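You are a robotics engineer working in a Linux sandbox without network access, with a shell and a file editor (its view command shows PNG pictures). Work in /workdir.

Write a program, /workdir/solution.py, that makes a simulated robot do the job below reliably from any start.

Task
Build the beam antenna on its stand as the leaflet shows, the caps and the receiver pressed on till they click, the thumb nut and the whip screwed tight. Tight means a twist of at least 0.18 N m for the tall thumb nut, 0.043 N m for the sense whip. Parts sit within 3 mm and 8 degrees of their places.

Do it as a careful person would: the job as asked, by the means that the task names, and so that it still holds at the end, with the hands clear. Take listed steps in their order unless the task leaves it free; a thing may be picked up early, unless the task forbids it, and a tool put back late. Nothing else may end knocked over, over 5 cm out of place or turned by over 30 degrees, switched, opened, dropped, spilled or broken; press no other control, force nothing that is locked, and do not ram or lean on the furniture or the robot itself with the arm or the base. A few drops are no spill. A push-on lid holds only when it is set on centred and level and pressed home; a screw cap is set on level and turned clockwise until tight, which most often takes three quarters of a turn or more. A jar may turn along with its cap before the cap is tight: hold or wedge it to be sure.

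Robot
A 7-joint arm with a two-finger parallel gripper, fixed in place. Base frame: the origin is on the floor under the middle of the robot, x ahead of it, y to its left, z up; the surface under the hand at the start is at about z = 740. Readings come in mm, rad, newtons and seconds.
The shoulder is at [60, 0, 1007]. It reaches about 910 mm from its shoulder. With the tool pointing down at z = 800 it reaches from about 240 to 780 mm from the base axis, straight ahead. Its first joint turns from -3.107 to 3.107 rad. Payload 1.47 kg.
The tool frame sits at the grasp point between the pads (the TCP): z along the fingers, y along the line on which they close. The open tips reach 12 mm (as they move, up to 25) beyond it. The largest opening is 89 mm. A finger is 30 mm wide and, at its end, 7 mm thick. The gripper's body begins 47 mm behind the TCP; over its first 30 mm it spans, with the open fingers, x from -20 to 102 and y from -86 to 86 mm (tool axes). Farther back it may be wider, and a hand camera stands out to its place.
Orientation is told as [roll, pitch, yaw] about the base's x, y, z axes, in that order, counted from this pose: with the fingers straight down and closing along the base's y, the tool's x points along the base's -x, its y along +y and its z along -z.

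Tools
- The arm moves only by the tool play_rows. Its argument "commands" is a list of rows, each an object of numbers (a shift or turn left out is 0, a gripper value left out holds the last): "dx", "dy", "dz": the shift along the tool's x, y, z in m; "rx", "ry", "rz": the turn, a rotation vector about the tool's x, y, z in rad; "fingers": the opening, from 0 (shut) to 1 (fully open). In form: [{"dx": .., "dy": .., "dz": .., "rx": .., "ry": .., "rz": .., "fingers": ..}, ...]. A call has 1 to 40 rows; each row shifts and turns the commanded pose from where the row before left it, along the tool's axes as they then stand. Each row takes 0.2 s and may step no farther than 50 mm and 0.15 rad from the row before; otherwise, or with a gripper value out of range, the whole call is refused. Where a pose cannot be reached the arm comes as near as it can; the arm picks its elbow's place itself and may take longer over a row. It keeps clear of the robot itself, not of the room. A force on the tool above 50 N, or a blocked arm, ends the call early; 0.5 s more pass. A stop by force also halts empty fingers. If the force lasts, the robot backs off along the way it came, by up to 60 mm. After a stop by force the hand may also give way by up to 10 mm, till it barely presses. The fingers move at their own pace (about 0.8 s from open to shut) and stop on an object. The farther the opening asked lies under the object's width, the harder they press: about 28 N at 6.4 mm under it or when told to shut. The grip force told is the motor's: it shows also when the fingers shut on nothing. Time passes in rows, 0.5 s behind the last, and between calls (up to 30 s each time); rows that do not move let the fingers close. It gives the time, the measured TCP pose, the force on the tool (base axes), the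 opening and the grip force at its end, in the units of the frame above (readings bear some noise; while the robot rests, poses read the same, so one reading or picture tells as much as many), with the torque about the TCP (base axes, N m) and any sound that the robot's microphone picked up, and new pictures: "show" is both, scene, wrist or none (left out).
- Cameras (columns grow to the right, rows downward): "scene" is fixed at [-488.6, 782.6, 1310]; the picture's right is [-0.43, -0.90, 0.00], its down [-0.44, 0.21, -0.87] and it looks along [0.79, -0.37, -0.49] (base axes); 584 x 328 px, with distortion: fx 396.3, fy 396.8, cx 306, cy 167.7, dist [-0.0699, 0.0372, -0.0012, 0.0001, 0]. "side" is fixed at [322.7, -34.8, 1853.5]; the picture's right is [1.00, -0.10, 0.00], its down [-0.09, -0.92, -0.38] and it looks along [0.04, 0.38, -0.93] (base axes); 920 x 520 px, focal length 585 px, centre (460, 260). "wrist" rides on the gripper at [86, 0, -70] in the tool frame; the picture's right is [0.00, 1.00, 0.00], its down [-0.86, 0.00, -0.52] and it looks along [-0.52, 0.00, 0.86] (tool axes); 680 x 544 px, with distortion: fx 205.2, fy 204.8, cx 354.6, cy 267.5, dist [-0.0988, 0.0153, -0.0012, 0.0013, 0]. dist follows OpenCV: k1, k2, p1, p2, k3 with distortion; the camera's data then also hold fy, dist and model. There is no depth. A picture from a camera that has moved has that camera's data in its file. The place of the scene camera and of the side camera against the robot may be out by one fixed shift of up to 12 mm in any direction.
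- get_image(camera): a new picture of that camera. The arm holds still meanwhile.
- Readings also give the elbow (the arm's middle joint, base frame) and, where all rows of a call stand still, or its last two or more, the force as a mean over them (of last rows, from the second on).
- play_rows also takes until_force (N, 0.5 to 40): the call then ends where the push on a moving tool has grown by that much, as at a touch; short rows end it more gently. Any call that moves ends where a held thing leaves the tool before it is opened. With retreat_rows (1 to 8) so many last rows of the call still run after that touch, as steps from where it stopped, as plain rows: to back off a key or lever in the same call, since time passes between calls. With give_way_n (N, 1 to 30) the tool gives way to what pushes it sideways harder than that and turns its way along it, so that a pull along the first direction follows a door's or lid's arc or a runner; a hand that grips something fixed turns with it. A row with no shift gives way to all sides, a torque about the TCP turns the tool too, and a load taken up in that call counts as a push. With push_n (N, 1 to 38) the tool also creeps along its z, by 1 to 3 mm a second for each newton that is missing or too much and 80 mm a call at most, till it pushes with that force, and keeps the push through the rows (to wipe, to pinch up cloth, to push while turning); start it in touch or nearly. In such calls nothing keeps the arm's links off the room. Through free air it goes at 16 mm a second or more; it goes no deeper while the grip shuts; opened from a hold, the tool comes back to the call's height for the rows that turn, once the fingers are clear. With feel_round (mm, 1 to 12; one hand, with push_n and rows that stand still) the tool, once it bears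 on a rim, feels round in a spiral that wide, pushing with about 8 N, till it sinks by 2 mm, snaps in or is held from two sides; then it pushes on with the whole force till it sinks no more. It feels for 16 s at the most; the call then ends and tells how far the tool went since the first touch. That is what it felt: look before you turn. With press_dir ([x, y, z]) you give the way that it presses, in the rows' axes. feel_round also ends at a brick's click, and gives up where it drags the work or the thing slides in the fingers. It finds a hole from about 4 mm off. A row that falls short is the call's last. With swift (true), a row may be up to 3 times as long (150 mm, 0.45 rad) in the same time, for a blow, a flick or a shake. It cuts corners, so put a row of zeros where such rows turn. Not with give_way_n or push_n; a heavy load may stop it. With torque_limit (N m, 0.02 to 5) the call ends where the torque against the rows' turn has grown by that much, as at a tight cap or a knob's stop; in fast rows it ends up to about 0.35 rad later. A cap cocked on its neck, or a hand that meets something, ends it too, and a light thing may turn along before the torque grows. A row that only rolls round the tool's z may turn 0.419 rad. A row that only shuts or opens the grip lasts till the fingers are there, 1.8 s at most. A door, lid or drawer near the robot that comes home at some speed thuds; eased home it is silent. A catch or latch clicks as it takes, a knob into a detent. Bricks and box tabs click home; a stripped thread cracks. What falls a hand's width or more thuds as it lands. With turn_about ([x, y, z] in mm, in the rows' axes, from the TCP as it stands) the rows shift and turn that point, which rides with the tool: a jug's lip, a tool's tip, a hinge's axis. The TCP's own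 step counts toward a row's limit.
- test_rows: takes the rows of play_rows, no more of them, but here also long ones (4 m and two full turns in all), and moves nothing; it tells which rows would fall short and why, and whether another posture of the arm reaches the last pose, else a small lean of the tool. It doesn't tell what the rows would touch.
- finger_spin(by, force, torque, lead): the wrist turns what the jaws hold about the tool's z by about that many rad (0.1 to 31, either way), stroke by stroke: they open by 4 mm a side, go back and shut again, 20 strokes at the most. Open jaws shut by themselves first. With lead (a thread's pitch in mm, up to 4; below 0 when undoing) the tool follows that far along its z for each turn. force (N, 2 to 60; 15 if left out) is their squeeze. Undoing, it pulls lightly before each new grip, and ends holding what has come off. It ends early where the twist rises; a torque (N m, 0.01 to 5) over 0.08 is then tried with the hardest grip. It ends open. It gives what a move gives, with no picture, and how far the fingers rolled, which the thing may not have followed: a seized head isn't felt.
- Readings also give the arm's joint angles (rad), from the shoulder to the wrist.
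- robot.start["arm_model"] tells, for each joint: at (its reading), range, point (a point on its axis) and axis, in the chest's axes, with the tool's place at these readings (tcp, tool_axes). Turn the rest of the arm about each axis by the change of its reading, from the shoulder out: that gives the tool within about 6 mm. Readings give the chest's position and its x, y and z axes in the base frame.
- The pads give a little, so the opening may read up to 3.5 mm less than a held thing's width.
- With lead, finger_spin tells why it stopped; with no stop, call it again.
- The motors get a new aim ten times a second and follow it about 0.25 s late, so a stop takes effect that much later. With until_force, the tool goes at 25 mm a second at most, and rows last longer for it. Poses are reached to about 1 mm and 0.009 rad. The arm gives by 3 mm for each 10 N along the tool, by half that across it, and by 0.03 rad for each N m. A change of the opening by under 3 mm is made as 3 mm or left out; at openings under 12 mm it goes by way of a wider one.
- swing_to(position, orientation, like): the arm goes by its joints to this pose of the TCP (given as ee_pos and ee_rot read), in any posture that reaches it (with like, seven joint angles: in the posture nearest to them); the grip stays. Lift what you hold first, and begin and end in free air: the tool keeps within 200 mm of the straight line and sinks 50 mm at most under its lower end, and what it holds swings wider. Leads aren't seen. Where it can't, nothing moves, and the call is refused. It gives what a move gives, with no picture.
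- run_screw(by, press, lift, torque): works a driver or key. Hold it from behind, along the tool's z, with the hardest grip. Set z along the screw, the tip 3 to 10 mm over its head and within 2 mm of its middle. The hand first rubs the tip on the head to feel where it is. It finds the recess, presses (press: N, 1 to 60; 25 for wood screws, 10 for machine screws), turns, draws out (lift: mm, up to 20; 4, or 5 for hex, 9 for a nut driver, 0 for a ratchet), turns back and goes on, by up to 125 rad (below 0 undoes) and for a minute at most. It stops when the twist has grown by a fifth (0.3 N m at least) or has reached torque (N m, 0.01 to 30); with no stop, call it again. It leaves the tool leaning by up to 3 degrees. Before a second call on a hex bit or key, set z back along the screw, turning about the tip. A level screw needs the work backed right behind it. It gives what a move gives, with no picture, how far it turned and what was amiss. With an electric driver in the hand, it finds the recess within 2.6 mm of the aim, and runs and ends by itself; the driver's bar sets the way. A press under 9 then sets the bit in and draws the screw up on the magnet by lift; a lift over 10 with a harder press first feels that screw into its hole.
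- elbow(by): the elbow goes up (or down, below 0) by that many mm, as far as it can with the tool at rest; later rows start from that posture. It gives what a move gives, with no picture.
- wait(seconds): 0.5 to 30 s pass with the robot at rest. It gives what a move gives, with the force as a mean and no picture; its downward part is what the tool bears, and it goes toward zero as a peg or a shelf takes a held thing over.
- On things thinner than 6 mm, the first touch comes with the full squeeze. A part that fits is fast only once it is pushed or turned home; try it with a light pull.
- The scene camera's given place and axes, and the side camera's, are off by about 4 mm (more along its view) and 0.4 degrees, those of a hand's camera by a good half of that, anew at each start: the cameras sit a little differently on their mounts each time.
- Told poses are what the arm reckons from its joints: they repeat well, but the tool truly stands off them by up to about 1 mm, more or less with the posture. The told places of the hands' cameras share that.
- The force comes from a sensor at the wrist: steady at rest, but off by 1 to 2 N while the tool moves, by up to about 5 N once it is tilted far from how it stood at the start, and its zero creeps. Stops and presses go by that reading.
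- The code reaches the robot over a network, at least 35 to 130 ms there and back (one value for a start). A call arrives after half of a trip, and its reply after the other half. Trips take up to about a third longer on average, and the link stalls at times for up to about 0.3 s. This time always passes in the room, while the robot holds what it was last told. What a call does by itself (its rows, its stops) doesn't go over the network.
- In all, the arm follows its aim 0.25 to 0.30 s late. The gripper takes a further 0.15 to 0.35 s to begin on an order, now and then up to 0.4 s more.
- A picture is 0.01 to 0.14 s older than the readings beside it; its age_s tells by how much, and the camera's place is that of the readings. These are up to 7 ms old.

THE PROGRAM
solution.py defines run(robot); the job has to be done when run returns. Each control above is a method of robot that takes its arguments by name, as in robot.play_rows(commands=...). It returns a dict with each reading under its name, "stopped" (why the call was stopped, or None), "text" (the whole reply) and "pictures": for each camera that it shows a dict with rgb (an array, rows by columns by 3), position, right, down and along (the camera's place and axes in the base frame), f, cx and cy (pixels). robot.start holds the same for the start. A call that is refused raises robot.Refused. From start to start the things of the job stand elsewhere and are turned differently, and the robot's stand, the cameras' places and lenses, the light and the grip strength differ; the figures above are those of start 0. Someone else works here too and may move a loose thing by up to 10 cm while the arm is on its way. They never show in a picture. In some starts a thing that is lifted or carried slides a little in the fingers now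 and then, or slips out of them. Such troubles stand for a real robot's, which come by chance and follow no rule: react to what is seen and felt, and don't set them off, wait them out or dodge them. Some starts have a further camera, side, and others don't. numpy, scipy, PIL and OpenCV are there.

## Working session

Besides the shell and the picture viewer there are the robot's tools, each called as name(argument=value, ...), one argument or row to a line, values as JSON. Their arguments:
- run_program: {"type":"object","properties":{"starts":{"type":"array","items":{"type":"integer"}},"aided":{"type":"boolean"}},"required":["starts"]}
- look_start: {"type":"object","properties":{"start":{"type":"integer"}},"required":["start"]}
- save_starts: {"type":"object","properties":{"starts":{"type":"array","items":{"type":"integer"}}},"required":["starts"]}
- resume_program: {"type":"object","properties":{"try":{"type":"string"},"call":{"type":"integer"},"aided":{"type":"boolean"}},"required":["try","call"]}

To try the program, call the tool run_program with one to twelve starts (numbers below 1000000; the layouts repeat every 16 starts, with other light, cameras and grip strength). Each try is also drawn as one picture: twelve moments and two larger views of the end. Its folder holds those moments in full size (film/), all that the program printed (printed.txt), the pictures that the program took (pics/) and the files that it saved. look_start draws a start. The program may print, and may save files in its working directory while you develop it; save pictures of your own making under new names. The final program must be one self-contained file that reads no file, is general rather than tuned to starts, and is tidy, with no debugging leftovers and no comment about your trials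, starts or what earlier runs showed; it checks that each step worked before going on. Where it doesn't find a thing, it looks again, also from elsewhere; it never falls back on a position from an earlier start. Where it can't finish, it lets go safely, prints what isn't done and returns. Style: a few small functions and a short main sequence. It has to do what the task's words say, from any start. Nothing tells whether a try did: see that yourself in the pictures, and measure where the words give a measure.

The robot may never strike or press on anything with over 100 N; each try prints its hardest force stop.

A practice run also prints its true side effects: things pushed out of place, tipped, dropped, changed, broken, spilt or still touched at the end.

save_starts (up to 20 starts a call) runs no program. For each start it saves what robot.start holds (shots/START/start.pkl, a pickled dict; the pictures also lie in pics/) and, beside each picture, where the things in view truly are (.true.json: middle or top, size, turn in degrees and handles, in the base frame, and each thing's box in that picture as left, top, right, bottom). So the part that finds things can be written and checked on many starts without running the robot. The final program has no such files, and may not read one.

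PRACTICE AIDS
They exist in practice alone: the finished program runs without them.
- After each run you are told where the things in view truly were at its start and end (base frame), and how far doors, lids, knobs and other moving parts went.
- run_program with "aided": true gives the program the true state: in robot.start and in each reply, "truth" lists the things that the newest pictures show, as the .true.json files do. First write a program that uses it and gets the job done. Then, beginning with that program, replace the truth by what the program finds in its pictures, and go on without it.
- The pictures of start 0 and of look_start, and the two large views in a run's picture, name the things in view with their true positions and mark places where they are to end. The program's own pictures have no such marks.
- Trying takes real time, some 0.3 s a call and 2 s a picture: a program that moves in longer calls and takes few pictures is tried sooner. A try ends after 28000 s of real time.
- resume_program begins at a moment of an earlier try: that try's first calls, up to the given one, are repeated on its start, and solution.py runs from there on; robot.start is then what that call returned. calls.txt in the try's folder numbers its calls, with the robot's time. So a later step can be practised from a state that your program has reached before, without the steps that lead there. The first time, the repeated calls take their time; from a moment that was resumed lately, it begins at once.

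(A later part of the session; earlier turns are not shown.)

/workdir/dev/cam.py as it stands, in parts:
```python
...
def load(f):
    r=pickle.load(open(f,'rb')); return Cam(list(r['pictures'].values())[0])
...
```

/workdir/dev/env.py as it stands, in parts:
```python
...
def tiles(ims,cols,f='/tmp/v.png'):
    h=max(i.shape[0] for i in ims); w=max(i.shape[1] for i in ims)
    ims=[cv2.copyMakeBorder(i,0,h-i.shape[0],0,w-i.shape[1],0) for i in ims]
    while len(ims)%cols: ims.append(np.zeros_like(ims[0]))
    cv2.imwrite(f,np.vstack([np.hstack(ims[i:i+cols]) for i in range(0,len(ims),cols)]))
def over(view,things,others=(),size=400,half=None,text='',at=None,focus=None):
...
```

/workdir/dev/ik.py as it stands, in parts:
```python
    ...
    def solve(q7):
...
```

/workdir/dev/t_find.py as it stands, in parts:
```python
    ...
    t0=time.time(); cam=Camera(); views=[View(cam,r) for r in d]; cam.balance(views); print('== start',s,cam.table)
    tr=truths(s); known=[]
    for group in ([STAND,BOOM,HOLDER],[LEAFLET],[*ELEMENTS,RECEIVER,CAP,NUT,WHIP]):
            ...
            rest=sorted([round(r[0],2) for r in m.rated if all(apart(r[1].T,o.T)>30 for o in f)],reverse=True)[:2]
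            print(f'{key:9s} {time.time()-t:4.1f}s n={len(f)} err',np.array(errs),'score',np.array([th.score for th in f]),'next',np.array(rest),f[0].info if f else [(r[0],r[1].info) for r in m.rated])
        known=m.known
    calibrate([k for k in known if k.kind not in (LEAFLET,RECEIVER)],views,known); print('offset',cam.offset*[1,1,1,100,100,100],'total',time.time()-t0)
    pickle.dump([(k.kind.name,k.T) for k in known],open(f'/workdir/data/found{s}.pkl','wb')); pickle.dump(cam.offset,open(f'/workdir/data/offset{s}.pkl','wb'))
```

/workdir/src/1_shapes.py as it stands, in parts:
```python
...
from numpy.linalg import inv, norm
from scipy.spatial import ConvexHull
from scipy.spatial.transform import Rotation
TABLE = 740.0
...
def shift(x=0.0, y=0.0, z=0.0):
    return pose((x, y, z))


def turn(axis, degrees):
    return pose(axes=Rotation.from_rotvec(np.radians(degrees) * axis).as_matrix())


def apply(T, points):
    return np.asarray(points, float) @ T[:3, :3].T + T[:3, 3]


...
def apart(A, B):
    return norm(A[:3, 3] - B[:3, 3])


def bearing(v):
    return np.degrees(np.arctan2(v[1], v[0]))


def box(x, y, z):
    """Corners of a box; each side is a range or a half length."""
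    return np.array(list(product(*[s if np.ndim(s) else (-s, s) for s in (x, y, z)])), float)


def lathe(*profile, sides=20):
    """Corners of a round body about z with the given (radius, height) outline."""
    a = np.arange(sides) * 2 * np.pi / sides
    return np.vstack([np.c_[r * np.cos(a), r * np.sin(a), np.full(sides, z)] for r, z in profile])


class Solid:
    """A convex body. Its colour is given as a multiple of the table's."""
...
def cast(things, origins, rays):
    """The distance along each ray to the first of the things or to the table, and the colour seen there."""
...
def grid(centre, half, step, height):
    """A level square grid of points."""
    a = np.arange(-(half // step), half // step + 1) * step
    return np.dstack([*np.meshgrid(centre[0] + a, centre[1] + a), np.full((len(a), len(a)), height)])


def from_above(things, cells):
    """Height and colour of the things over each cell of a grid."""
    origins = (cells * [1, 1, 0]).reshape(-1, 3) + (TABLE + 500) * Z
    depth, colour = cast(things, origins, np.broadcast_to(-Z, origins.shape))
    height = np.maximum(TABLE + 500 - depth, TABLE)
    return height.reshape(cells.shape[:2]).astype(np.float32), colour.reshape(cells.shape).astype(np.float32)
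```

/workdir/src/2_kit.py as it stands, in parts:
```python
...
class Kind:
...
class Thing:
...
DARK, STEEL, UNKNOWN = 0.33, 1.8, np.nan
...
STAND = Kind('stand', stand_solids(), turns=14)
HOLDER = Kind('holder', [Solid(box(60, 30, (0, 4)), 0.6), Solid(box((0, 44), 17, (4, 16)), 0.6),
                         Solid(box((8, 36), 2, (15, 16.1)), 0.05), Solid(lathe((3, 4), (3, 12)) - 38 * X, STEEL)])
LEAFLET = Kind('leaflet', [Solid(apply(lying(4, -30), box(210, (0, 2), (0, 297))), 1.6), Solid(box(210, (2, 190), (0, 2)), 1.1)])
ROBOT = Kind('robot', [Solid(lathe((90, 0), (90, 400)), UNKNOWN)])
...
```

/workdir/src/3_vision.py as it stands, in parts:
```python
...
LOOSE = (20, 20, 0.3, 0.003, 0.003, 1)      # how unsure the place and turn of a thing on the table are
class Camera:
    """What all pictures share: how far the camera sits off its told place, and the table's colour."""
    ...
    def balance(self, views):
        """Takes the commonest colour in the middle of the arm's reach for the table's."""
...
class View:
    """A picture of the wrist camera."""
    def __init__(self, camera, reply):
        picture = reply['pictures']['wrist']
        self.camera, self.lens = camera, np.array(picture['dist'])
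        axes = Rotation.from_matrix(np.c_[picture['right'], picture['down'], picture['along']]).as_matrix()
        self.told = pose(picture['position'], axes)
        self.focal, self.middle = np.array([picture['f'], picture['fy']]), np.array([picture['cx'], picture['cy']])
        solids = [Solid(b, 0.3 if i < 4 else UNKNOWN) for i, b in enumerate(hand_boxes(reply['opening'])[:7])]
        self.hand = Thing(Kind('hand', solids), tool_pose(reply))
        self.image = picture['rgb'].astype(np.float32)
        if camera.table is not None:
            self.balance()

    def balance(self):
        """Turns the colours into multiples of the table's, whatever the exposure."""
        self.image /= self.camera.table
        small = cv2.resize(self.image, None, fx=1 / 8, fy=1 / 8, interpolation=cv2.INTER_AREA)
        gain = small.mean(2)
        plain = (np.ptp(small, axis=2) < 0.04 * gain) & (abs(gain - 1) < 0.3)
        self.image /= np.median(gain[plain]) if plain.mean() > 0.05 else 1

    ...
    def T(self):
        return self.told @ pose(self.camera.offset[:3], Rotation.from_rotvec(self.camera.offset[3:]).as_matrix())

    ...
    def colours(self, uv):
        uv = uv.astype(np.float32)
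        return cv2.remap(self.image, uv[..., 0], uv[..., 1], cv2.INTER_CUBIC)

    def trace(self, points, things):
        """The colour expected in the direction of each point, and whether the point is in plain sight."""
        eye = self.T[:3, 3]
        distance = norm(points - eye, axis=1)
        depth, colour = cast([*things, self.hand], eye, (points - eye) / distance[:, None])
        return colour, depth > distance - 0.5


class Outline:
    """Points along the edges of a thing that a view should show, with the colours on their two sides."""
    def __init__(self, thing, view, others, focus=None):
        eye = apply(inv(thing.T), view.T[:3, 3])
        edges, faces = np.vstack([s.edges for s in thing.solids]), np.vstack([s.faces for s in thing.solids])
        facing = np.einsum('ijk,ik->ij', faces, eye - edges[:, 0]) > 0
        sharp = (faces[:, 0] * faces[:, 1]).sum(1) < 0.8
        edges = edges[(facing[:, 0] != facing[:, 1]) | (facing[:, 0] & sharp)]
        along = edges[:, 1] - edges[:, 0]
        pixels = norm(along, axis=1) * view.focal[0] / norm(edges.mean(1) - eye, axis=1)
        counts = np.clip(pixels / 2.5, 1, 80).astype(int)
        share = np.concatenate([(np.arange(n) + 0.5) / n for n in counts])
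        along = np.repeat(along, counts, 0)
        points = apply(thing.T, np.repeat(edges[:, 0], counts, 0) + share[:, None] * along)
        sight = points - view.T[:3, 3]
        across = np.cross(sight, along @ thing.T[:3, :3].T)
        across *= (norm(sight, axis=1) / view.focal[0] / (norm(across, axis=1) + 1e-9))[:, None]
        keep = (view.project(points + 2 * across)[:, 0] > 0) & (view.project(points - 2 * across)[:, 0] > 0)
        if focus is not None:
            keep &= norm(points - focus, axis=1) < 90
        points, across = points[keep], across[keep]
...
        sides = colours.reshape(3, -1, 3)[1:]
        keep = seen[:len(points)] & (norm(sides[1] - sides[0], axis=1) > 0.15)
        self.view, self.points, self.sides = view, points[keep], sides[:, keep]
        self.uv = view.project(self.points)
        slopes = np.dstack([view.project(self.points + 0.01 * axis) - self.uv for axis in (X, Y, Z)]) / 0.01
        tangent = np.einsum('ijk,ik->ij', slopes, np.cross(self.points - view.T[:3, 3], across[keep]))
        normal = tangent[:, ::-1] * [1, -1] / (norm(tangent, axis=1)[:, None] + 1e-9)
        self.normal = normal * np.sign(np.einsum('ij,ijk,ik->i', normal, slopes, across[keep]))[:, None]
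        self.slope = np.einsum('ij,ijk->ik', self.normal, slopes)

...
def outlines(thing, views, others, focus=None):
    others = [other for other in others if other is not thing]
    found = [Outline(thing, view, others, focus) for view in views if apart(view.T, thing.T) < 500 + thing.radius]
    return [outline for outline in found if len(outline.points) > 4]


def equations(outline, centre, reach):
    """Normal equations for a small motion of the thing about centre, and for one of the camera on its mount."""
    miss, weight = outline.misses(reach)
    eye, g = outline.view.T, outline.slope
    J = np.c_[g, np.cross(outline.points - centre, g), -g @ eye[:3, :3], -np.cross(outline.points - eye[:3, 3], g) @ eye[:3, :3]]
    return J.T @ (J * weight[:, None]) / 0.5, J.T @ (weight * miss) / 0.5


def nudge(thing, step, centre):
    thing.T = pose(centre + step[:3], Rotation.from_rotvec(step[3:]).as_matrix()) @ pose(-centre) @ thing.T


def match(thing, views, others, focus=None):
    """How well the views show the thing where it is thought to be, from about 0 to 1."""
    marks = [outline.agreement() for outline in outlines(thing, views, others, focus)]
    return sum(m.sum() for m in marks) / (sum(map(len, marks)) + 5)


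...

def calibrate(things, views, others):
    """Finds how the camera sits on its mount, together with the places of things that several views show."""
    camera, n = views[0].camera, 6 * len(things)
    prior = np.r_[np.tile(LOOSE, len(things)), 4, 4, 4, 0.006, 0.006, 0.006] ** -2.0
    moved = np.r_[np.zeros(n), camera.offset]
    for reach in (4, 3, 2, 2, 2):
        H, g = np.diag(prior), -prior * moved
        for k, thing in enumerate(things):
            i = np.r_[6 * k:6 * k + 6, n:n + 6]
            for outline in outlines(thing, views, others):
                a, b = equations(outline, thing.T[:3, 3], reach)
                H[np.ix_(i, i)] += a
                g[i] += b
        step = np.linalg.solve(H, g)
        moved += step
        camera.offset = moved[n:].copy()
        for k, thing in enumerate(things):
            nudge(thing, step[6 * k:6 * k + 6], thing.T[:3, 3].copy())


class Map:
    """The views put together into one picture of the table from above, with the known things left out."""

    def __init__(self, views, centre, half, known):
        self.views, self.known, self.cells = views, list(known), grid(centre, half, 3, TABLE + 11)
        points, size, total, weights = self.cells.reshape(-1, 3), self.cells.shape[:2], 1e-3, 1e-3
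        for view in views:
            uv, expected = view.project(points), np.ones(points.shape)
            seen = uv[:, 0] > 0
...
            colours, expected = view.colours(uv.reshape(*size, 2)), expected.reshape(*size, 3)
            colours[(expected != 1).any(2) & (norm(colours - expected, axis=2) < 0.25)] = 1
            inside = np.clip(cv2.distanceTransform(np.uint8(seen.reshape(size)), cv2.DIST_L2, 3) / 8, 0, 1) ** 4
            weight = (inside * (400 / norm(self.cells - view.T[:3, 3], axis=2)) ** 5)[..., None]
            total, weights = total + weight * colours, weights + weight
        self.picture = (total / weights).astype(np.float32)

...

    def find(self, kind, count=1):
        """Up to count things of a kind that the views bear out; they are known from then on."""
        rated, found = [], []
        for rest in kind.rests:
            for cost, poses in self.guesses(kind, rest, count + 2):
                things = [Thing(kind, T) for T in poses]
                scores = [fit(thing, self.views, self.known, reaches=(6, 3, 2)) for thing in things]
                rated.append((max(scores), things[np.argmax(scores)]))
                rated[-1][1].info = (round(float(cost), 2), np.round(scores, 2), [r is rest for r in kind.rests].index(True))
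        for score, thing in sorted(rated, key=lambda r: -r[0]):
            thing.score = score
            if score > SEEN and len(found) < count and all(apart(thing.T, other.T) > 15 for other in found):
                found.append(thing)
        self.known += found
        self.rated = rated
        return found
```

```bash
cd /workdir; cat > /tmp/s.py <<'E'
exec(open('/workdir/dev/env.py').read())
np.set_printoptions(precision=3)
d=pickle.load(open('runs/026_start1/poses.pkl','rb'))
cam=Camera(); cam.table=np.array([123.65,126.84,126.91]); cam.offset=np.array([0.87,-4.35,2.46,-0.0044,0.0014,0.0024])
for i,r in enumerate(d):
    if not r.get('pictures'): print('   ',r['ee_pos'],r['ee_rot']); continue
    v=View(cam,r); M=inv(v.hand.T)@v.told
    st=Thing(STAND,shift(522.7,39.3,740)@turn(Z,-90)); sc=fit(st,[v],[]) if i else 0
    print(r['ee_pos'],r['ee_rot'],M[:3,3].round(2),M[:3,0],M[:3,2],'stand',st.T[:3,3].round(2),round(bearing(st.T[:3,0]),1),round(sc,2))
E
python3 /tmp/s.py
```

```text
[438.4, -250.9, 1069.2] [0.0, 0.0, 0.002] [ 85.3   -0.43 -71.  ] [-0.002  1.    -0.001] [-0.515 -0.     0.857] stand [522.7  39.3 740. ] -90.0 0
    [522.8, 39.5, 869.7] [0.002, -0.002, 3.14]
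[522.9, 39.1, 869.9] [0.002, -0.002, 3.138] [ 85.76   0.63 -71.07] [-0.     1.     0.002] [-0.518 -0.002  0.855] stand [523.14  39.56 740.45] -90.3 0.51
    [522.9, 39.1, 869.9] [0.002, -0.002, 3.138]
[522.9, 39.2, 869.9] [0.002, -0.002, 3.138] [ 85.76   0.63 -71.07] [-0.     1.     0.002] [-0.519 -0.002  0.855] stand [523.13  39.62 740.47] -90.1 0.51
    [524.0, 40.4, 870.0] [0.002, -0.002, 3.138]
[524.0, 40.3, 870.0] [0.002, -0.002, 3.138] [ 85.76   0.63 -71.27] [-0.     1.     0.002] [-0.518 -0.001  0.855] stand [523.28  39.48 740.58] -90.2 0.52
    [524.7, 40.8, 868.9] [0.002, -0.003, 3.138]
[524.8, 40.8, 869.2] [0.002, -0.002, 3.138] [ 85.96   0.63 -70.97] [-0.     1.     0.002] [-0.518 -0.002  0.855] stand [523.39  39.67 740.53] -90.2 0.54
    [524.5, 41.8, 869.0] [0.002, -0.002, 3.138]
[524.5, 41.7, 869.1] [0.002, -0.002, 3.138] [ 85.96   0.63 -71.07] [-0.     1.     0.002] [-0.519 -0.002  0.855] stand [523.38  39.7  740.56] -90.3 0.55
    [533.2, 49.2, 869.6] [0.0, -0.002, 3.14]
[533.1, 49.4, 869.7] [0.0, 0.0, -3.14] [ 85.7    0.74 -71.3 ] [-0.002  1.     0.001] [-0.518 -0.002  0.855] stand [523.1   39.72 740.4 ] -90.2 0.56
    [522.4, 39.2, 870.0] [0.0, 0.002, -3.14]
[522.5, 39.3, 869.8] [0.0, 0.0, -3.142] [ 85.8    0.27 -71.2 ] [0.001 1.    0.001] [-0.519 -0.     0.855] stand [523.49  39.61 740.54] -90.0 0.49
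    [522.5, 39.3, 869.9] [0.002, 0.0, -1.571]
[522.6, 39.4, 869.9] [0.002, 0.0, -1.572] [ 85.4    0.04 -71.4 ] [-0.001  1.     0.002] [-0.516 -0.002  0.857] stand [522.53  40.35 740.69] -90.4 0.4
    [523.4, 39.8, 870.1] [0.002, 0.0, -1.572]
[523.3, 39.8, 870.1] [0.002, 0.0, -1.572] [ 85.1    0.34 -71.2 ] [-0.001  1.     0.002] [-0.516 -0.002  0.857] stand [522.56  39.94 740.46] -90.2 0.38
    [522.4, 39.1, 870.4] [0.0, 0.002, 1.572]
[522.4, 39.1, 870.2] [0.0, 0.002, 1.572] [ 86.14  -0.2  -71.03] [-0.001  1.    -0.001] [-0.518  0.     0.855] stand [523.11  39.2  740.62] -89.9 0.38
    [523.4, 40.0, 870.2] [0.0, 0.002, 1.572]
[523.4, 39.9, 870.3] [0.0, 0.002, 1.572] [ 86.04  -0.1  -71.03] [-0.     1.    -0.001] [-0.518  0.     0.855] stand [523.33  38.92 740.54] -90.0 0.39
    [522.3, 39.1, 870.4] [0.002, 0.0, -0.522]
[522.4, 39.4, 870.3] [0.002, 0.0, -0.522] [ 85.21  -0.54 -71.  ] [-0.     1.     0.001] [-0.515 -0.001  0.857] stand [521.98  39.63 740.67] -90.0 0.45
```

```bash
cd /workdir; python3 - <<'E'
f='/workdir/src/3_vision.py'; s=open(f).read()
a=s.index('def calibrate'); b=s.index('class Map:')
s=s[:a]+'''def calibrate(views, things=(), reaches=(3, 2, 2, 2), fingers=True):
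    """Finds how the camera sits on its mount: from the fingers, and from things that several views show."""
    camera, n = views[0].camera, 6 * len(things)
    prior = np.r_[np.tile(LOOSE, len(things)), 4, 4, 4, 0.004, 0.004, 0.004] ** -2.0
    moved = np.r_[np.zeros(n), camera.offset]
    for reach in reaches:
        H, g = np.diag(prior), -prior * moved
        for view in views if fingers else ():
            a, b = equations(Outline(view.hand, view, []), view.hand.T[:3, 3], reach)
            H[n:, n:] += a[6:, 6:] / len(views)
            g[n:] += b[6:] / len(views)
        for k, thing in enumerate(things):
            i = np.r_[6 * k:6 * k + 6, n:n + 6]
            for outline in outlines(thing, views, things):
                a, b = equations(outline, thing.T[:3, 3], reach)
                H[np.ix_(i, i)] += a
                g[i] += b
        step = np.linalg.solve(H, g)
        moved += step
        camera.offset = moved[n:].copy()
        for k, thing in enumerate(things):
            nudge(thing, step[6 * k:6 * k + 6], thing.T[:3, 3].copy())


def tint(colours):
    """How colours differ from the table's, with hue counting for more than brightness."""
    return colours - 0.6 * colours.mean(-1, keepdims=True) - 0.4


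'''+s[b:]
a=s.index('        self.picture = (total'); b=s.index('    def find(')
s=s[:a]+'''        self.picture = picture = tint(total / weights)
        self.shape = [fft.next_fast_len(side + 40, True) for side in size]
        self.spectrum = fft.rfft2(np.dstack([picture, (picture ** 2).sum(2)]).astype(np.float32), self.shape, (0, 1))

    def misfit(self, thing, radius):
        """For each cell, how ill the picture suits the thing if it lay there: 0 for well, 1 for bare table."""
        height, colour = from_above([thing], grid((0, 0), radius + 12, 3, TABLE))
        body = (height > TABLE + 3) & (height < TABLE + 65)
        rim = (cv2.dilate(np.uint8(body), np.ones((7, 7))) > 0) & (height == TABLE)
        weight, colour = (body / body.sum() + rim / rim.sum())[..., None], tint(cv2.GaussianBlur(colour, (0, 0), 0.7))
        kernel = np.dstack([-2 * weight * colour, weight]) / (weight * colour ** 2).sum()
        spectrum = fft.rfft2(kernel[::-1, ::-1].astype(np.float32), self.shape, (0, 1))
        cost = fft.irfft2(np.einsum('ijk,ijk->ij', self.spectrum, spectrum), self.shape)
        return 1 + np.roll(cost, -(len(kernel) // 2), (0, 1))[:len(self.cells), :len(self.cells)]

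    def guesses(self, kind, rest, count):
        """The likeliest places for a kind in one way of lying, each with its poses that look alike from above."""
        corners = apply(rest, Thing(kind, rest).corners)
        low = corners[corners[:, 2] < 65, :2]
        centred, radius = shift(*-(low.min(0) + low.max(0)) / 2, TABLE) @ rest, norm(np.ptp(low, axis=0)) / 2
        angles = np.linspace(0, 180, int(radius / 2.5) + 1, endpoint=False)
        costs = [self.misfit(Thing(kind, turn(Z, angle) @ centred), radius) for angle in angles]
        angle, cost = angles[np.argmin(costs, axis=0)], np.min(costs, axis=0)
        for _ in range(count):
            v, u = np.unravel_index(cost.argmin(), cost.shape)
            if cost[v, u] < 0.9:
                yield cost[v, u], [shift(*self.cells[v, u, :2]) @ turn(Z, angle[v, u] + 360 * k / kind.turns) @ centred
                                   for k in range(kind.turns)]
            cv2.circle(cost, (int(u), int(v)), int(np.clip(radius / 6, 5, 12)), 9, -1)

'''+s[b:]
s=s.replace("Solid(b, 0.3 if i < 4 else UNKNOWN)","Solid(b, 0.2 if i < 4 else UNKNOWN)")
open(f,'w').write(s)
f='/workdir/src/1_shapes.py'; s=open(f).read()
s=s.replace("from scipy.spatial import ConvexHull","from scipy import fft\nfrom scipy.spatial import ConvexHull")
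open(f,'w').write(s)
f='dev/t_find.py'; s=open(f).read()
s=s.replace("    tr=truths","    calibrate(views,reaches=(12,8,4,2)); print('fingers',cam.offset*[1,1,1,100,100,100])\n    tr=truths")
s=s.replace("calibrate([k for k in known if k.kind not in (LEAFLET,RECEIVER)],views,known)","calibrate(views,[k for k in known if k.kind not in (LEAFLET,RECEIVER)],fingers=False)")
s=s.replace("[(r[0],r[1].info) for r in m.rated]","[(round(float(r[0]),2),r[1].info[0]) for r in m.rated]")
s+="    tiles([over(min(views,key=lambda v:apart(v.T,k.T@shift(0,0,0))+(1e3 if not outlines(k,[v],known) else 0)),[k],known,330,text=k.kind.name) for k in known],6,f'/tmp/f{s}.png')\n"
open(f,'w').write(s)
E
python3 dev/t_find.py 1
```

```text
== start 1 [123.65 126.84 126.91]
fingers [ 0.67 -4.38  4.71  0.17  0.18  0.27]
stand      3.0s n=0 err [] score [] next [0.06 0.04] [(0.06, 0.37), (0.02, 0.45), (0.04, 0.46)]
boom       3.4s n=0 err [] score [] next [ 0. -0.] [(0.0, 0.8), (-0.0, 0.8), (0.0, 0.81)]
holder     0.8s n=0 err [] score [] next [0.2 0.1] [(0.2, 0.38), (0.0, 0.41), (0.1, 0.41)]
leaflet    3.3s n=0 err [] score [] next [0.07 0.03] [(0.02, 0.56), (0.07, 0.57), (0.03, 0.57)]
blue       1.0s n=0 err [] score [] next [0.34 0.16] [(0.34, 0.27), (0.16, 0.49), (0.05, 0.55)]
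red        0.8s n=1 err [3.16] score [0.41] next [0.2 0.1] (0.22, array([0.41]), 0)
orange     0.7s n=1 err [251.85] score [0.38] next [0.37 0.23] (0.35, array([0.38]), 0)
yellow     0.8s n=1 err [1.21] score [0.4] next [0.31 0.08] (0.21, array([0.4]), 0)
green      0.7s n=0 err [] score [] next [0.21 0.06] [(0.21, 0.34), (0.06, 0.61), (0.06, 0.62)]
purple     0.4s n=0 err [] score [] next [0.31 0.07] [(0.31, 0.33), (0.07, 0.68), (0.06, 0.7)]
receiver   1.2s n=0 err [] score [] next [0.19 0.16] [(0.19, 0.34), (0.0, 0.41), (0.15, 0.41), (0.12, 0.36), (0.16, 0.38), (0.0, 0.41), (0.0, 0.28), (0.08, 0.37), (0.0, 0.38), (0.0, 0.28), (0.0, 0.38), (0.11, 0.39)]
cap        0.5s n=5 err [3.1  1.62 1.29 1.08 0.97] score [0.71 0.58 0.58 0.51 0.42] next [0.25 0.  ] (0.21, array([0.71, 0.71]), 0)
thumb      1.0s n=1 err [3.44] score [0.38] next [0.33 0.27] (0.26, array([0.27, 0.38]), 1)
whip       0.8s n=1 err [1.94] score [0.49] next [0.2 0.2] (0.16, array([0.42, 0.49]), 1)
offset [ 0.68 -9.74 -5.01 -0.07  0.14 -0.01] total 21.27467918395996
```

```bash
cd /workdir; cat > /tmp/s.py <<'E'
exec(open('/workdir/dev/env.py').read())
d=pickle.load(open('data/survey1.pkl','rb'))[1:]
cam=Camera(); views=[View(cam,r) for r in d]; cam.balance(views)
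cam.offset=np.array([0.87,-4.35,2.46,-0.0044,0.0014,0.0024])
P=lambda k,x,y,a,r=np.eye(4): Thing(k,shift(x,y,740)@turn(Z,a)@r)
th=[P(STAND,522.7,39.3,-90),P(BOOM,342.9,90.6,-91.05),P(ELEMENTS[0],508.25,-281.75,0),P(ELEMENTS[4],548.3,-103,-63.5),P(RECEIVER,471,527.9,52.1,RECEIVER.rests[0]),P(HOLDER,553,395,-90)]
ims=[]
for t in th:
    vs=sorted([v for v in views if outlines(t,[v],th)],key=lambda v:apart(v.T,t.T))[:2]
    print(t.kind.name,[round(match(t,[v],th),2) for v in views])
    ims+=[over(v,[t],th,480) for v in vs]
tiles(ims,4)
m=Map(views,(400,100),800,[])
for k in (STAND,BOOM):
    for c,p in m.guesses(k,k.rests[0],3): print(k.name,c,p[0][:3,3],bearing(p[0][:3,0]))
E
python3 /tmp/s.py
```

```text
stand [0.0, np.float64(0.41), np.float64(0.41), np.float64(0.54), 0.0]
boom [0.0, np.float64(0.55), np.float64(0.52), np.float64(0.39), np.float64(0.45)]
blue element [np.float64(0.41), np.float64(0.36), np.float64(0.38), 0.0, 0.0]
green element [np.float64(0.39), np.float64(0.15), np.float64(0.34), 0.0, 0.0]
receiver [0.0, 0.0, 0.0, np.float64(0.19), np.float64(0.27)]
holder [0.0, 0.0, np.float64(0.05), np.float64(0.11), np.float64(0.15)]
stand 0.36909664 [547. 394. 740.] 45.00000000000001
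stand 0.42506576 [385. 733. 740.] 85.5
stand 0.4596929 [187. 538. 740.] 45.00000000000001
boom 0.80226076 [ 539.71 -449.75  740.  ] 31.034482758620697
boom 0.8049198 [ 567.04 -393.85  740.  ] 175.8620689655173
boom 0.8105192 [ 686.83 -358.75  740.  ] 72.41379310344828
```

View /tmp/v.png

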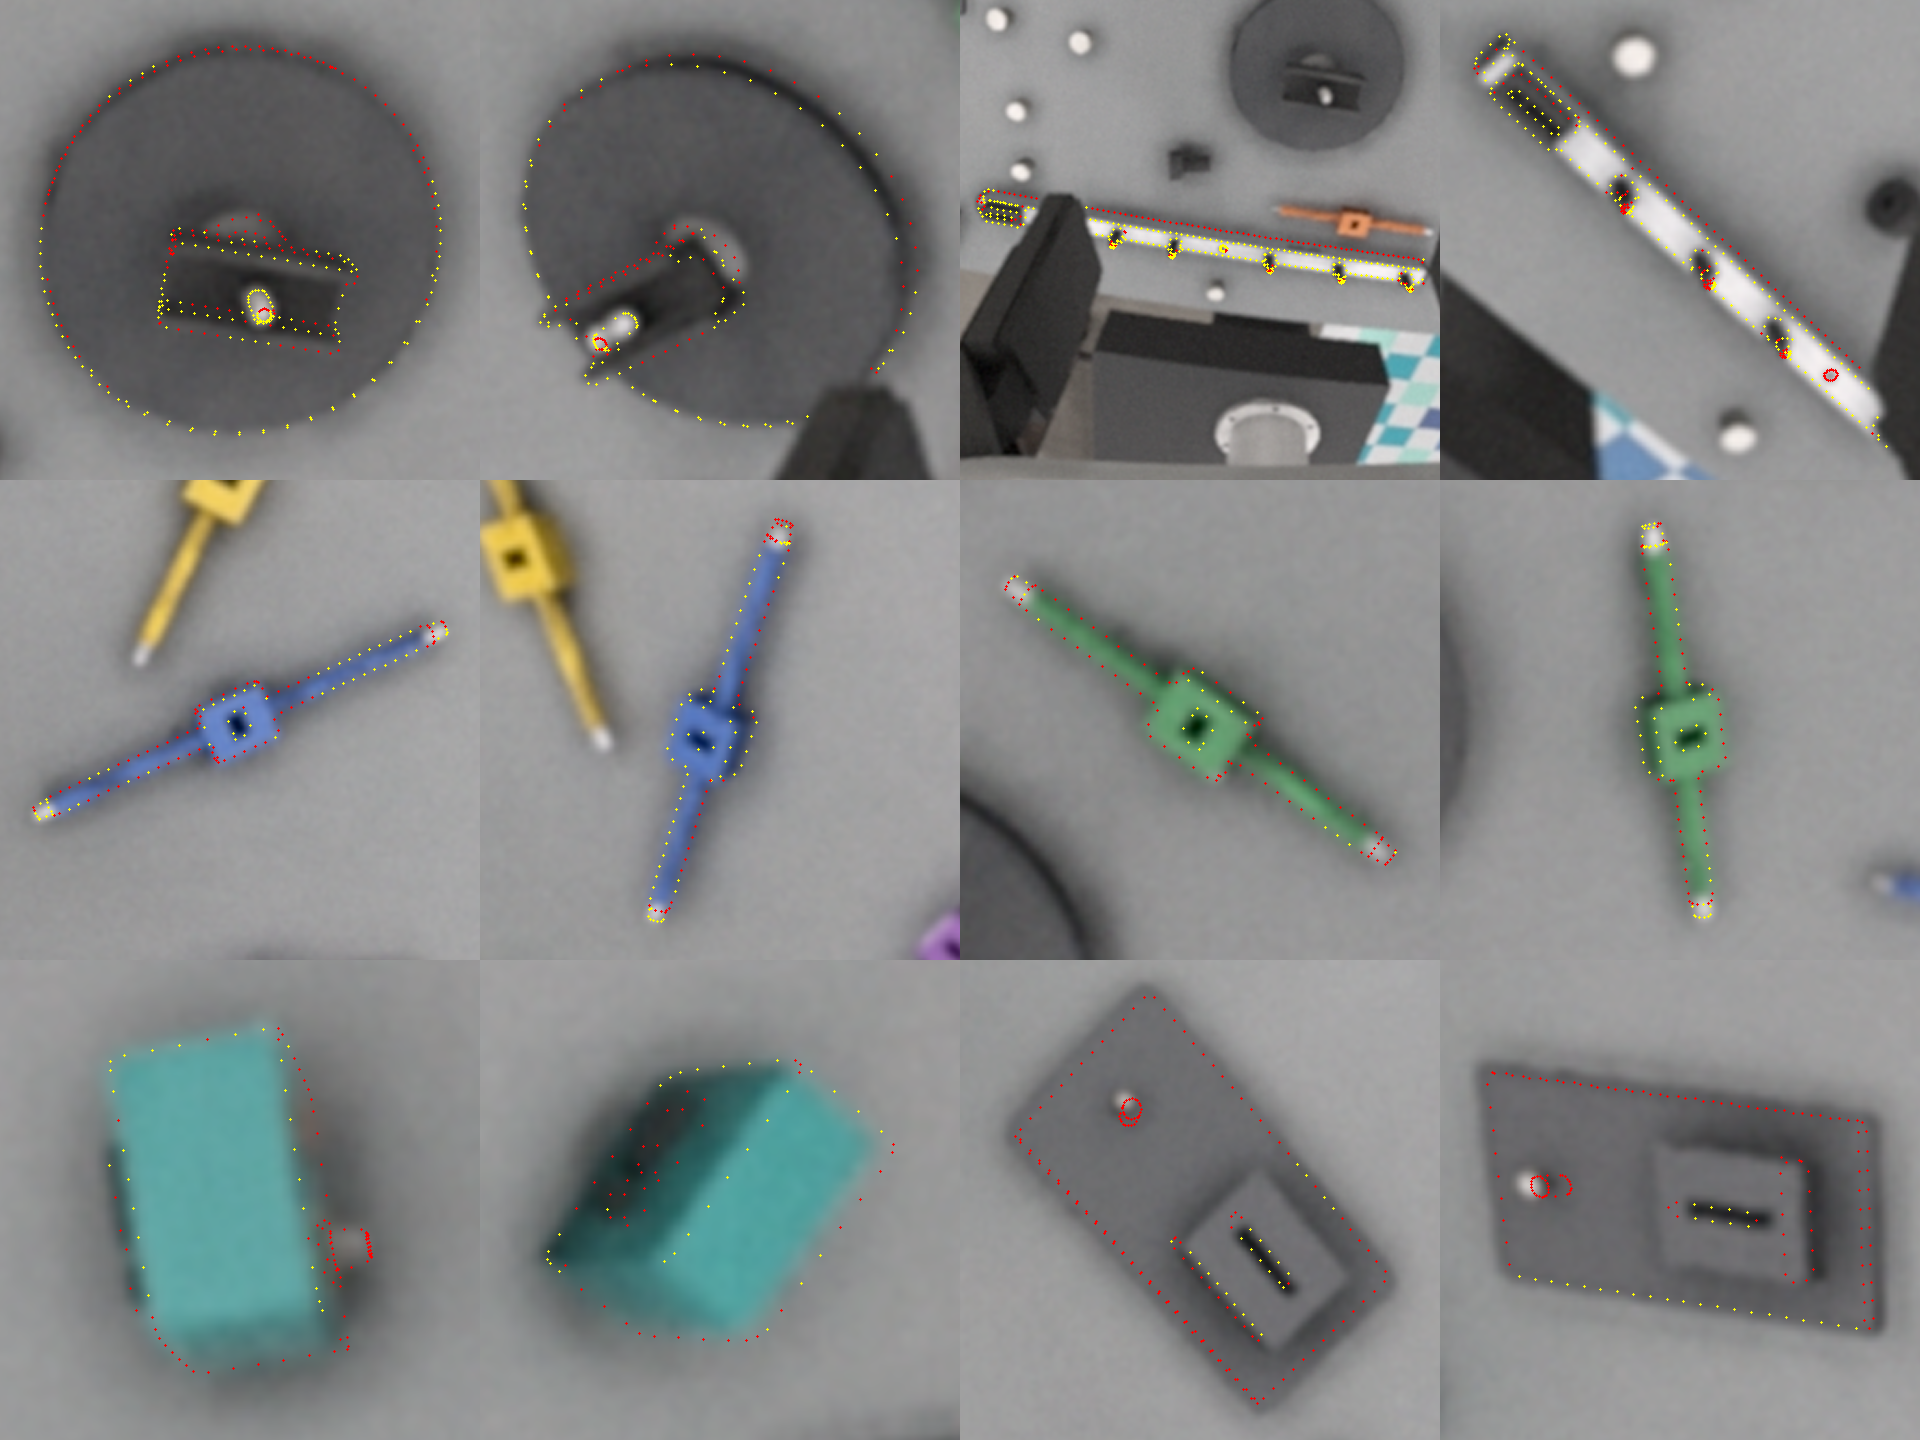

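```bash
cd /workdir; cat >> /tmp/s.py <<'E'
c=m.misfit(Thing(STAND,shift(z=740)),99)
tiles([np.clip((m.picture[::-1,:,::-1]+.5)*255,0,255).astype(np.uint8),cv2.cvtColor(np.clip(c[::-1]*128,0,255).astype(np.uint8),cv2.COLOR_GRAY2BGR)],2)
E
python3 /tmp/s.py >/dev/null
```

```text
(no output)
```

View /tmp/v.png

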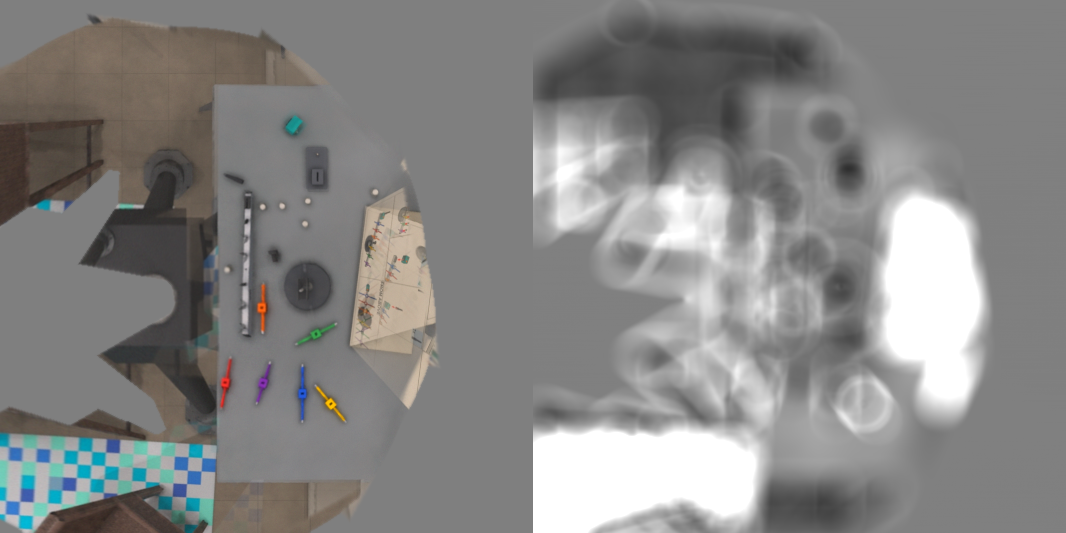

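```bash
cd /workdir; python3 - <<'E'
f='/workdir/src/3_vision.py'; s=open(f).read()
a=s.index('def tint'); b=s.index('class Map:')
s=s[:a]+'''def likeness(picture, colour):
    """How like a colour each pixel is, from 0 to 1."""
    grey, hue = picture.mean(2), colour - colour.mean()
    tint = picture - grey[..., None]
    if norm(hue) < 0.1:
        return np.clip(1 - abs((grey - 1) / (colour.mean() - 1) - 1), 0, 1) * np.exp(-(norm(tint, axis=2) / 0.2) ** 2)
    share = tint @ hue / norm(hue)
    return np.clip(1.5 * share / norm(hue), 0, 1) * np.exp(40 * (share / (norm(tint, axis=2) + 1e-6) - 1))


def template(thing, radius):
    """A kernel that rewards a colour on the thing's footprint, and faults it just around."""
    height = from_above([thing], grid((0, 0), radius + 15, 3, TABLE))
    body = np.uint8((height > TABLE + 3) & (height < TABLE + 65))
    gap = cv2.distanceTransform(1 - body, cv2.DIST_L2, 3)
    rim = (gap > 1.5) & (gap < 4.5) & (height == TABLE)
    return (body / body.sum() - rim / rim.sum()).astype(np.float32)


'''+s[b:]
a=s.index('        self.picture = picture'); b=s.index('    def find(')
s=s[:a]+'''        self.picture = total / weights

    def guesses(self, kind, rest, count):
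        """The likeliest places for a kind in one way of lying, each with its poses that look alike from above."""
        corners = apply(rest, Thing(kind, rest).corners)
        low = corners[corners[:, 2] < 65, :2]
        centred, radius = shift(*-(low.min(0) + low.max(0)) / 2, TABLE) @ rest, norm(np.ptp(low, axis=0)) / 2
        angles = np.linspace(0, 180, int(radius / 2.5) + 1, endpoint=False)
        like = likeness(self.picture, kind.solids[0].colour).astype(np.float32)
        scores = [cv2.filter2D(like, -1, template(Thing(kind, turn(Z, a) @ centred), radius)) for a in angles]
        angle, score = angles[np.argmax(scores, axis=0)], np.max(scores, axis=0)
        for _ in range(count):
            v, u = np.unravel_index(score.argmax(), score.shape)
            if score[v, u] > 0.15:
                yield score[v, u], [shift(*self.cells[v, u, :2]) @ turn(Z, angle[v, u] + 360 * k / kind.turns) @ centred
                                    for k in range(kind.turns)]
            cv2.circle(score, (int(u), int(v)), int(np.clip(radius / 4, 6, 15)), 0, -1)

'''+s[b:]
s=s.replace('''        depth, colour = cast([*things, self.hand], eye, (points - eye) / distance[:, None])
        return colour, depth > distance - 0.5''','''        depth, colour = cast([*things, self.hand], eye, (points - eye) / distance[:, None])
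        return colour, depth - distance''')
s=s.replace('"""The colour expected in the direction of each point, and whether the point is in plain sight."""','"""The colour expected in the direction of each point, and how far behind the point it lies."""')
s=s.replace('''        colours, seen = view.trace(np.vstack([points, points - across, points + across]), [thing, *others])
        sides = colours.reshape(3, -1, 3)[1:]
        keep = seen[:len(points)] & (norm''','''        colours, behind = view.trace(np.vstack([points, points - across, points + across]), [thing, *others])
        shade = 1 - 0.35 * np.exp(-abs(behind) / 50) * (colours == 1).all(1)
        sides = (colours * shade[:, None]).reshape(3, -1, 3)[1:]
        keep = (behind[:len(points)] > -0.5) & (norm''')
s=s.replace('''            expected[seen], seen[seen] = view.trace(points[seen], known)
''','''            expected[seen], behind = view.trace(points[seen], known)
            seen[seen] = behind > 0
''')
open(f,'w').write(s)
f='/workdir/src/1_shapes.py'; s=open(f).read()
s=s.replace("from scipy import fft\n","")
a=s.index('def from_above')
s=s[:a]+'''def from_above(things, cells):
    """The height of the things over each cell of a grid."""
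    origins = (cells * [1, 1, 0]).reshape(-1, 3) + (TABLE + 500) * Z
    depth, _ = cast(things, origins, np.broadcast_to(-Z, origins.shape))
    return np.maximum(TABLE + 500 - depth, TABLE).reshape(cells.shape[:2]).astype(np.float32)


'''
open(f,'w').write(s)
f='/workdir/src/2_kit.py'; s=open(f).read()
a=s.index("HOLDER ="); b=s.index("LEAFLET =")
s=s[:a]+'''HOLDER = Kind('holder', [Solid(box(62, 32, (0, 4)), 0.6), Solid(box((3, 47), 19, (4, 16)), 0.6),
                         Solid(box((11, 39), 2, (15, 16.1)), 0.05), Solid(lathe((3, 4), (3, 12)) - 40 * X, STEEL)])
'''+s[b:]
open(f,'w').write(s)
E
python3 dev/t_find.py 1
```

```text
== start 1 [123.65 126.84 126.91]
fingers [ 0.67 -4.38  4.71  0.17  0.18  0.27]
stand      3.6s n=0 err [] score [] next [0.09 0.03] [(0.09, 0.45), (0.03, 0.35), (0.0, 0.32)]
boom       4.7s n=1 err [1.63] score [0.59] next [0.3  0.23] (0.5, array([0.26, 0.59]), 0)
holder     0.9s n=0 err [] score [] next [0.34 0.  ] [(0.34, 0.51), (0.0, 0.49), (0.0, 0.45)]
leaflet    2.6s n=0 err [] score [] next [0.14 0.12] [(0.11, 0.43), (0.12, 0.41), (0.14, 0.4)]
blue       0.6s n=1 err [1.05] score [0.54] next [0.14 0.11] (0.66, array([0.54]), 0)
red        0.6s n=1 err [2.4] score [0.5] next [0.12 0.1 ] (0.68, array([0.5]), 0)
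orange     0.7s n=1 err [2.58] score [0.56] next [0.16 0.16] (0.69, array([0.56]), 0)
yellow     0.7s n=1 err [1.26] score [0.58] next [0.11 0.1 ] (0.61, array([0.58]), 0)
green      0.7s n=1 err [1.8] score [0.36] next [0.08 0.03] (0.42, array([0.36]), 0)
purple     0.6s n=1 err [1.75] score [0.5] next [0.06 0.06] (0.51, array([0.5]), 0)
receiver   1.4s n=0 err [] score [] next [0.29 0.26] [(0.29, 0.76), (0.12, 0.52), (0.06, 0.48), (0.26, 0.76), (0.07, 0.52), (0.0, 0.48), (0.12, 0.66), (0.12, 0.62), (0.0, 0.48), (0.12, 0.65), (0.16, 0.58), (0.0, 0.49)]
cap        0.4s n=6 err [1.9  0.7  1.41 0.72 1.01 2.22] score [0.72 0.58 0.56 0.53 0.39 0.36] next [0. 0.] (0.68, array([0.72, 0.72]), 1)
thumb      0.6s n=0 err [] score [] next [0.32 0.3 ] [(0.19, 0.66), (0.3, 0.52), (0.0, 0.51), (0.32, 0.63), (0.16, 0.57), (0.28, 0.53), (0.18, 0.66), (0.05, 0.52), (0.0, 0.51)]
whip       0.4s n=1 err [1.47] score [0.68] next [0.26 0.23] (0.59, array([0.58, 0.68]), 1)
offset [ 0.52 -4.81  0.84  0.13  0.23  0.05] total 21.765451669692993
```

```bash
cd /workdir; cat > /tmp/s.py <<'E'
exec(open('/workdir/dev/env.py').read())
d=pickle.load(open('data/survey1.pkl','rb'))[1:]
cam=Camera(); views=[View(cam,r) for r in d]; cam.balance(views)
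cam.offset=np.array([0.87,-4.35,2.46,-0.0044,0.0014,0.0024])
m=Map(views,(400,100),800,[])
for k in (STAND,LEAFLET,HOLDER):
    for c,p in m.guesses(k,k.rests[0],3): print(k.name,c,p[0][:3,3],bearing(p[0][:3,0]))
L=likeness(m.picture,STAND.solids[0].colour); t=template(Thing(STAND,shift(z=740)),99)
print(m.picture[246+12,307],m.picture[246,307-30])
g=lambda x:cv2.cvtColor(np.clip(x[::-1]*255,0,255).astype(np.uint8),cv2.COLOR_GRAY2BGR)
tiles([g(L),g(cv2.resize(t/t.max()*.5+.5,None,fx=4,fy=4,interpolation=0)),g(likeness(m.picture,LEAFLET.solids[0].colour)),g(likeness(m.picture,NUT.solids[0].colour))],4)
E
python3 /tmp/s.py
```

```text
stand 0.4609314 [550. 394. 740.] 0.0
stand 0.34626573 [ 196. -380.  740.] 0.0
stand 0.31151012 [ -92. -389.  740.] 0.0
leaflet 0.4304047 [-213.12 -560.08  740.  ] 40.64516129032259
leaflet 0.424175 [-240.12 -656.08  740.  ] 40.64516129032259
leaflet 0.41977945 [-252.01 -696.6   740.  ] 89.03225806451613
holder 0.51745045 [-278. -380.  740.] 167.14285714285714
holder 0.50283694 [550. 394. 740.] 96.42857142857143
holder 0.47427613 [-335. -368.  740.] 173.57142857142858
[0.38 0.38 0.39] [0.89 0.91 0.91]
```

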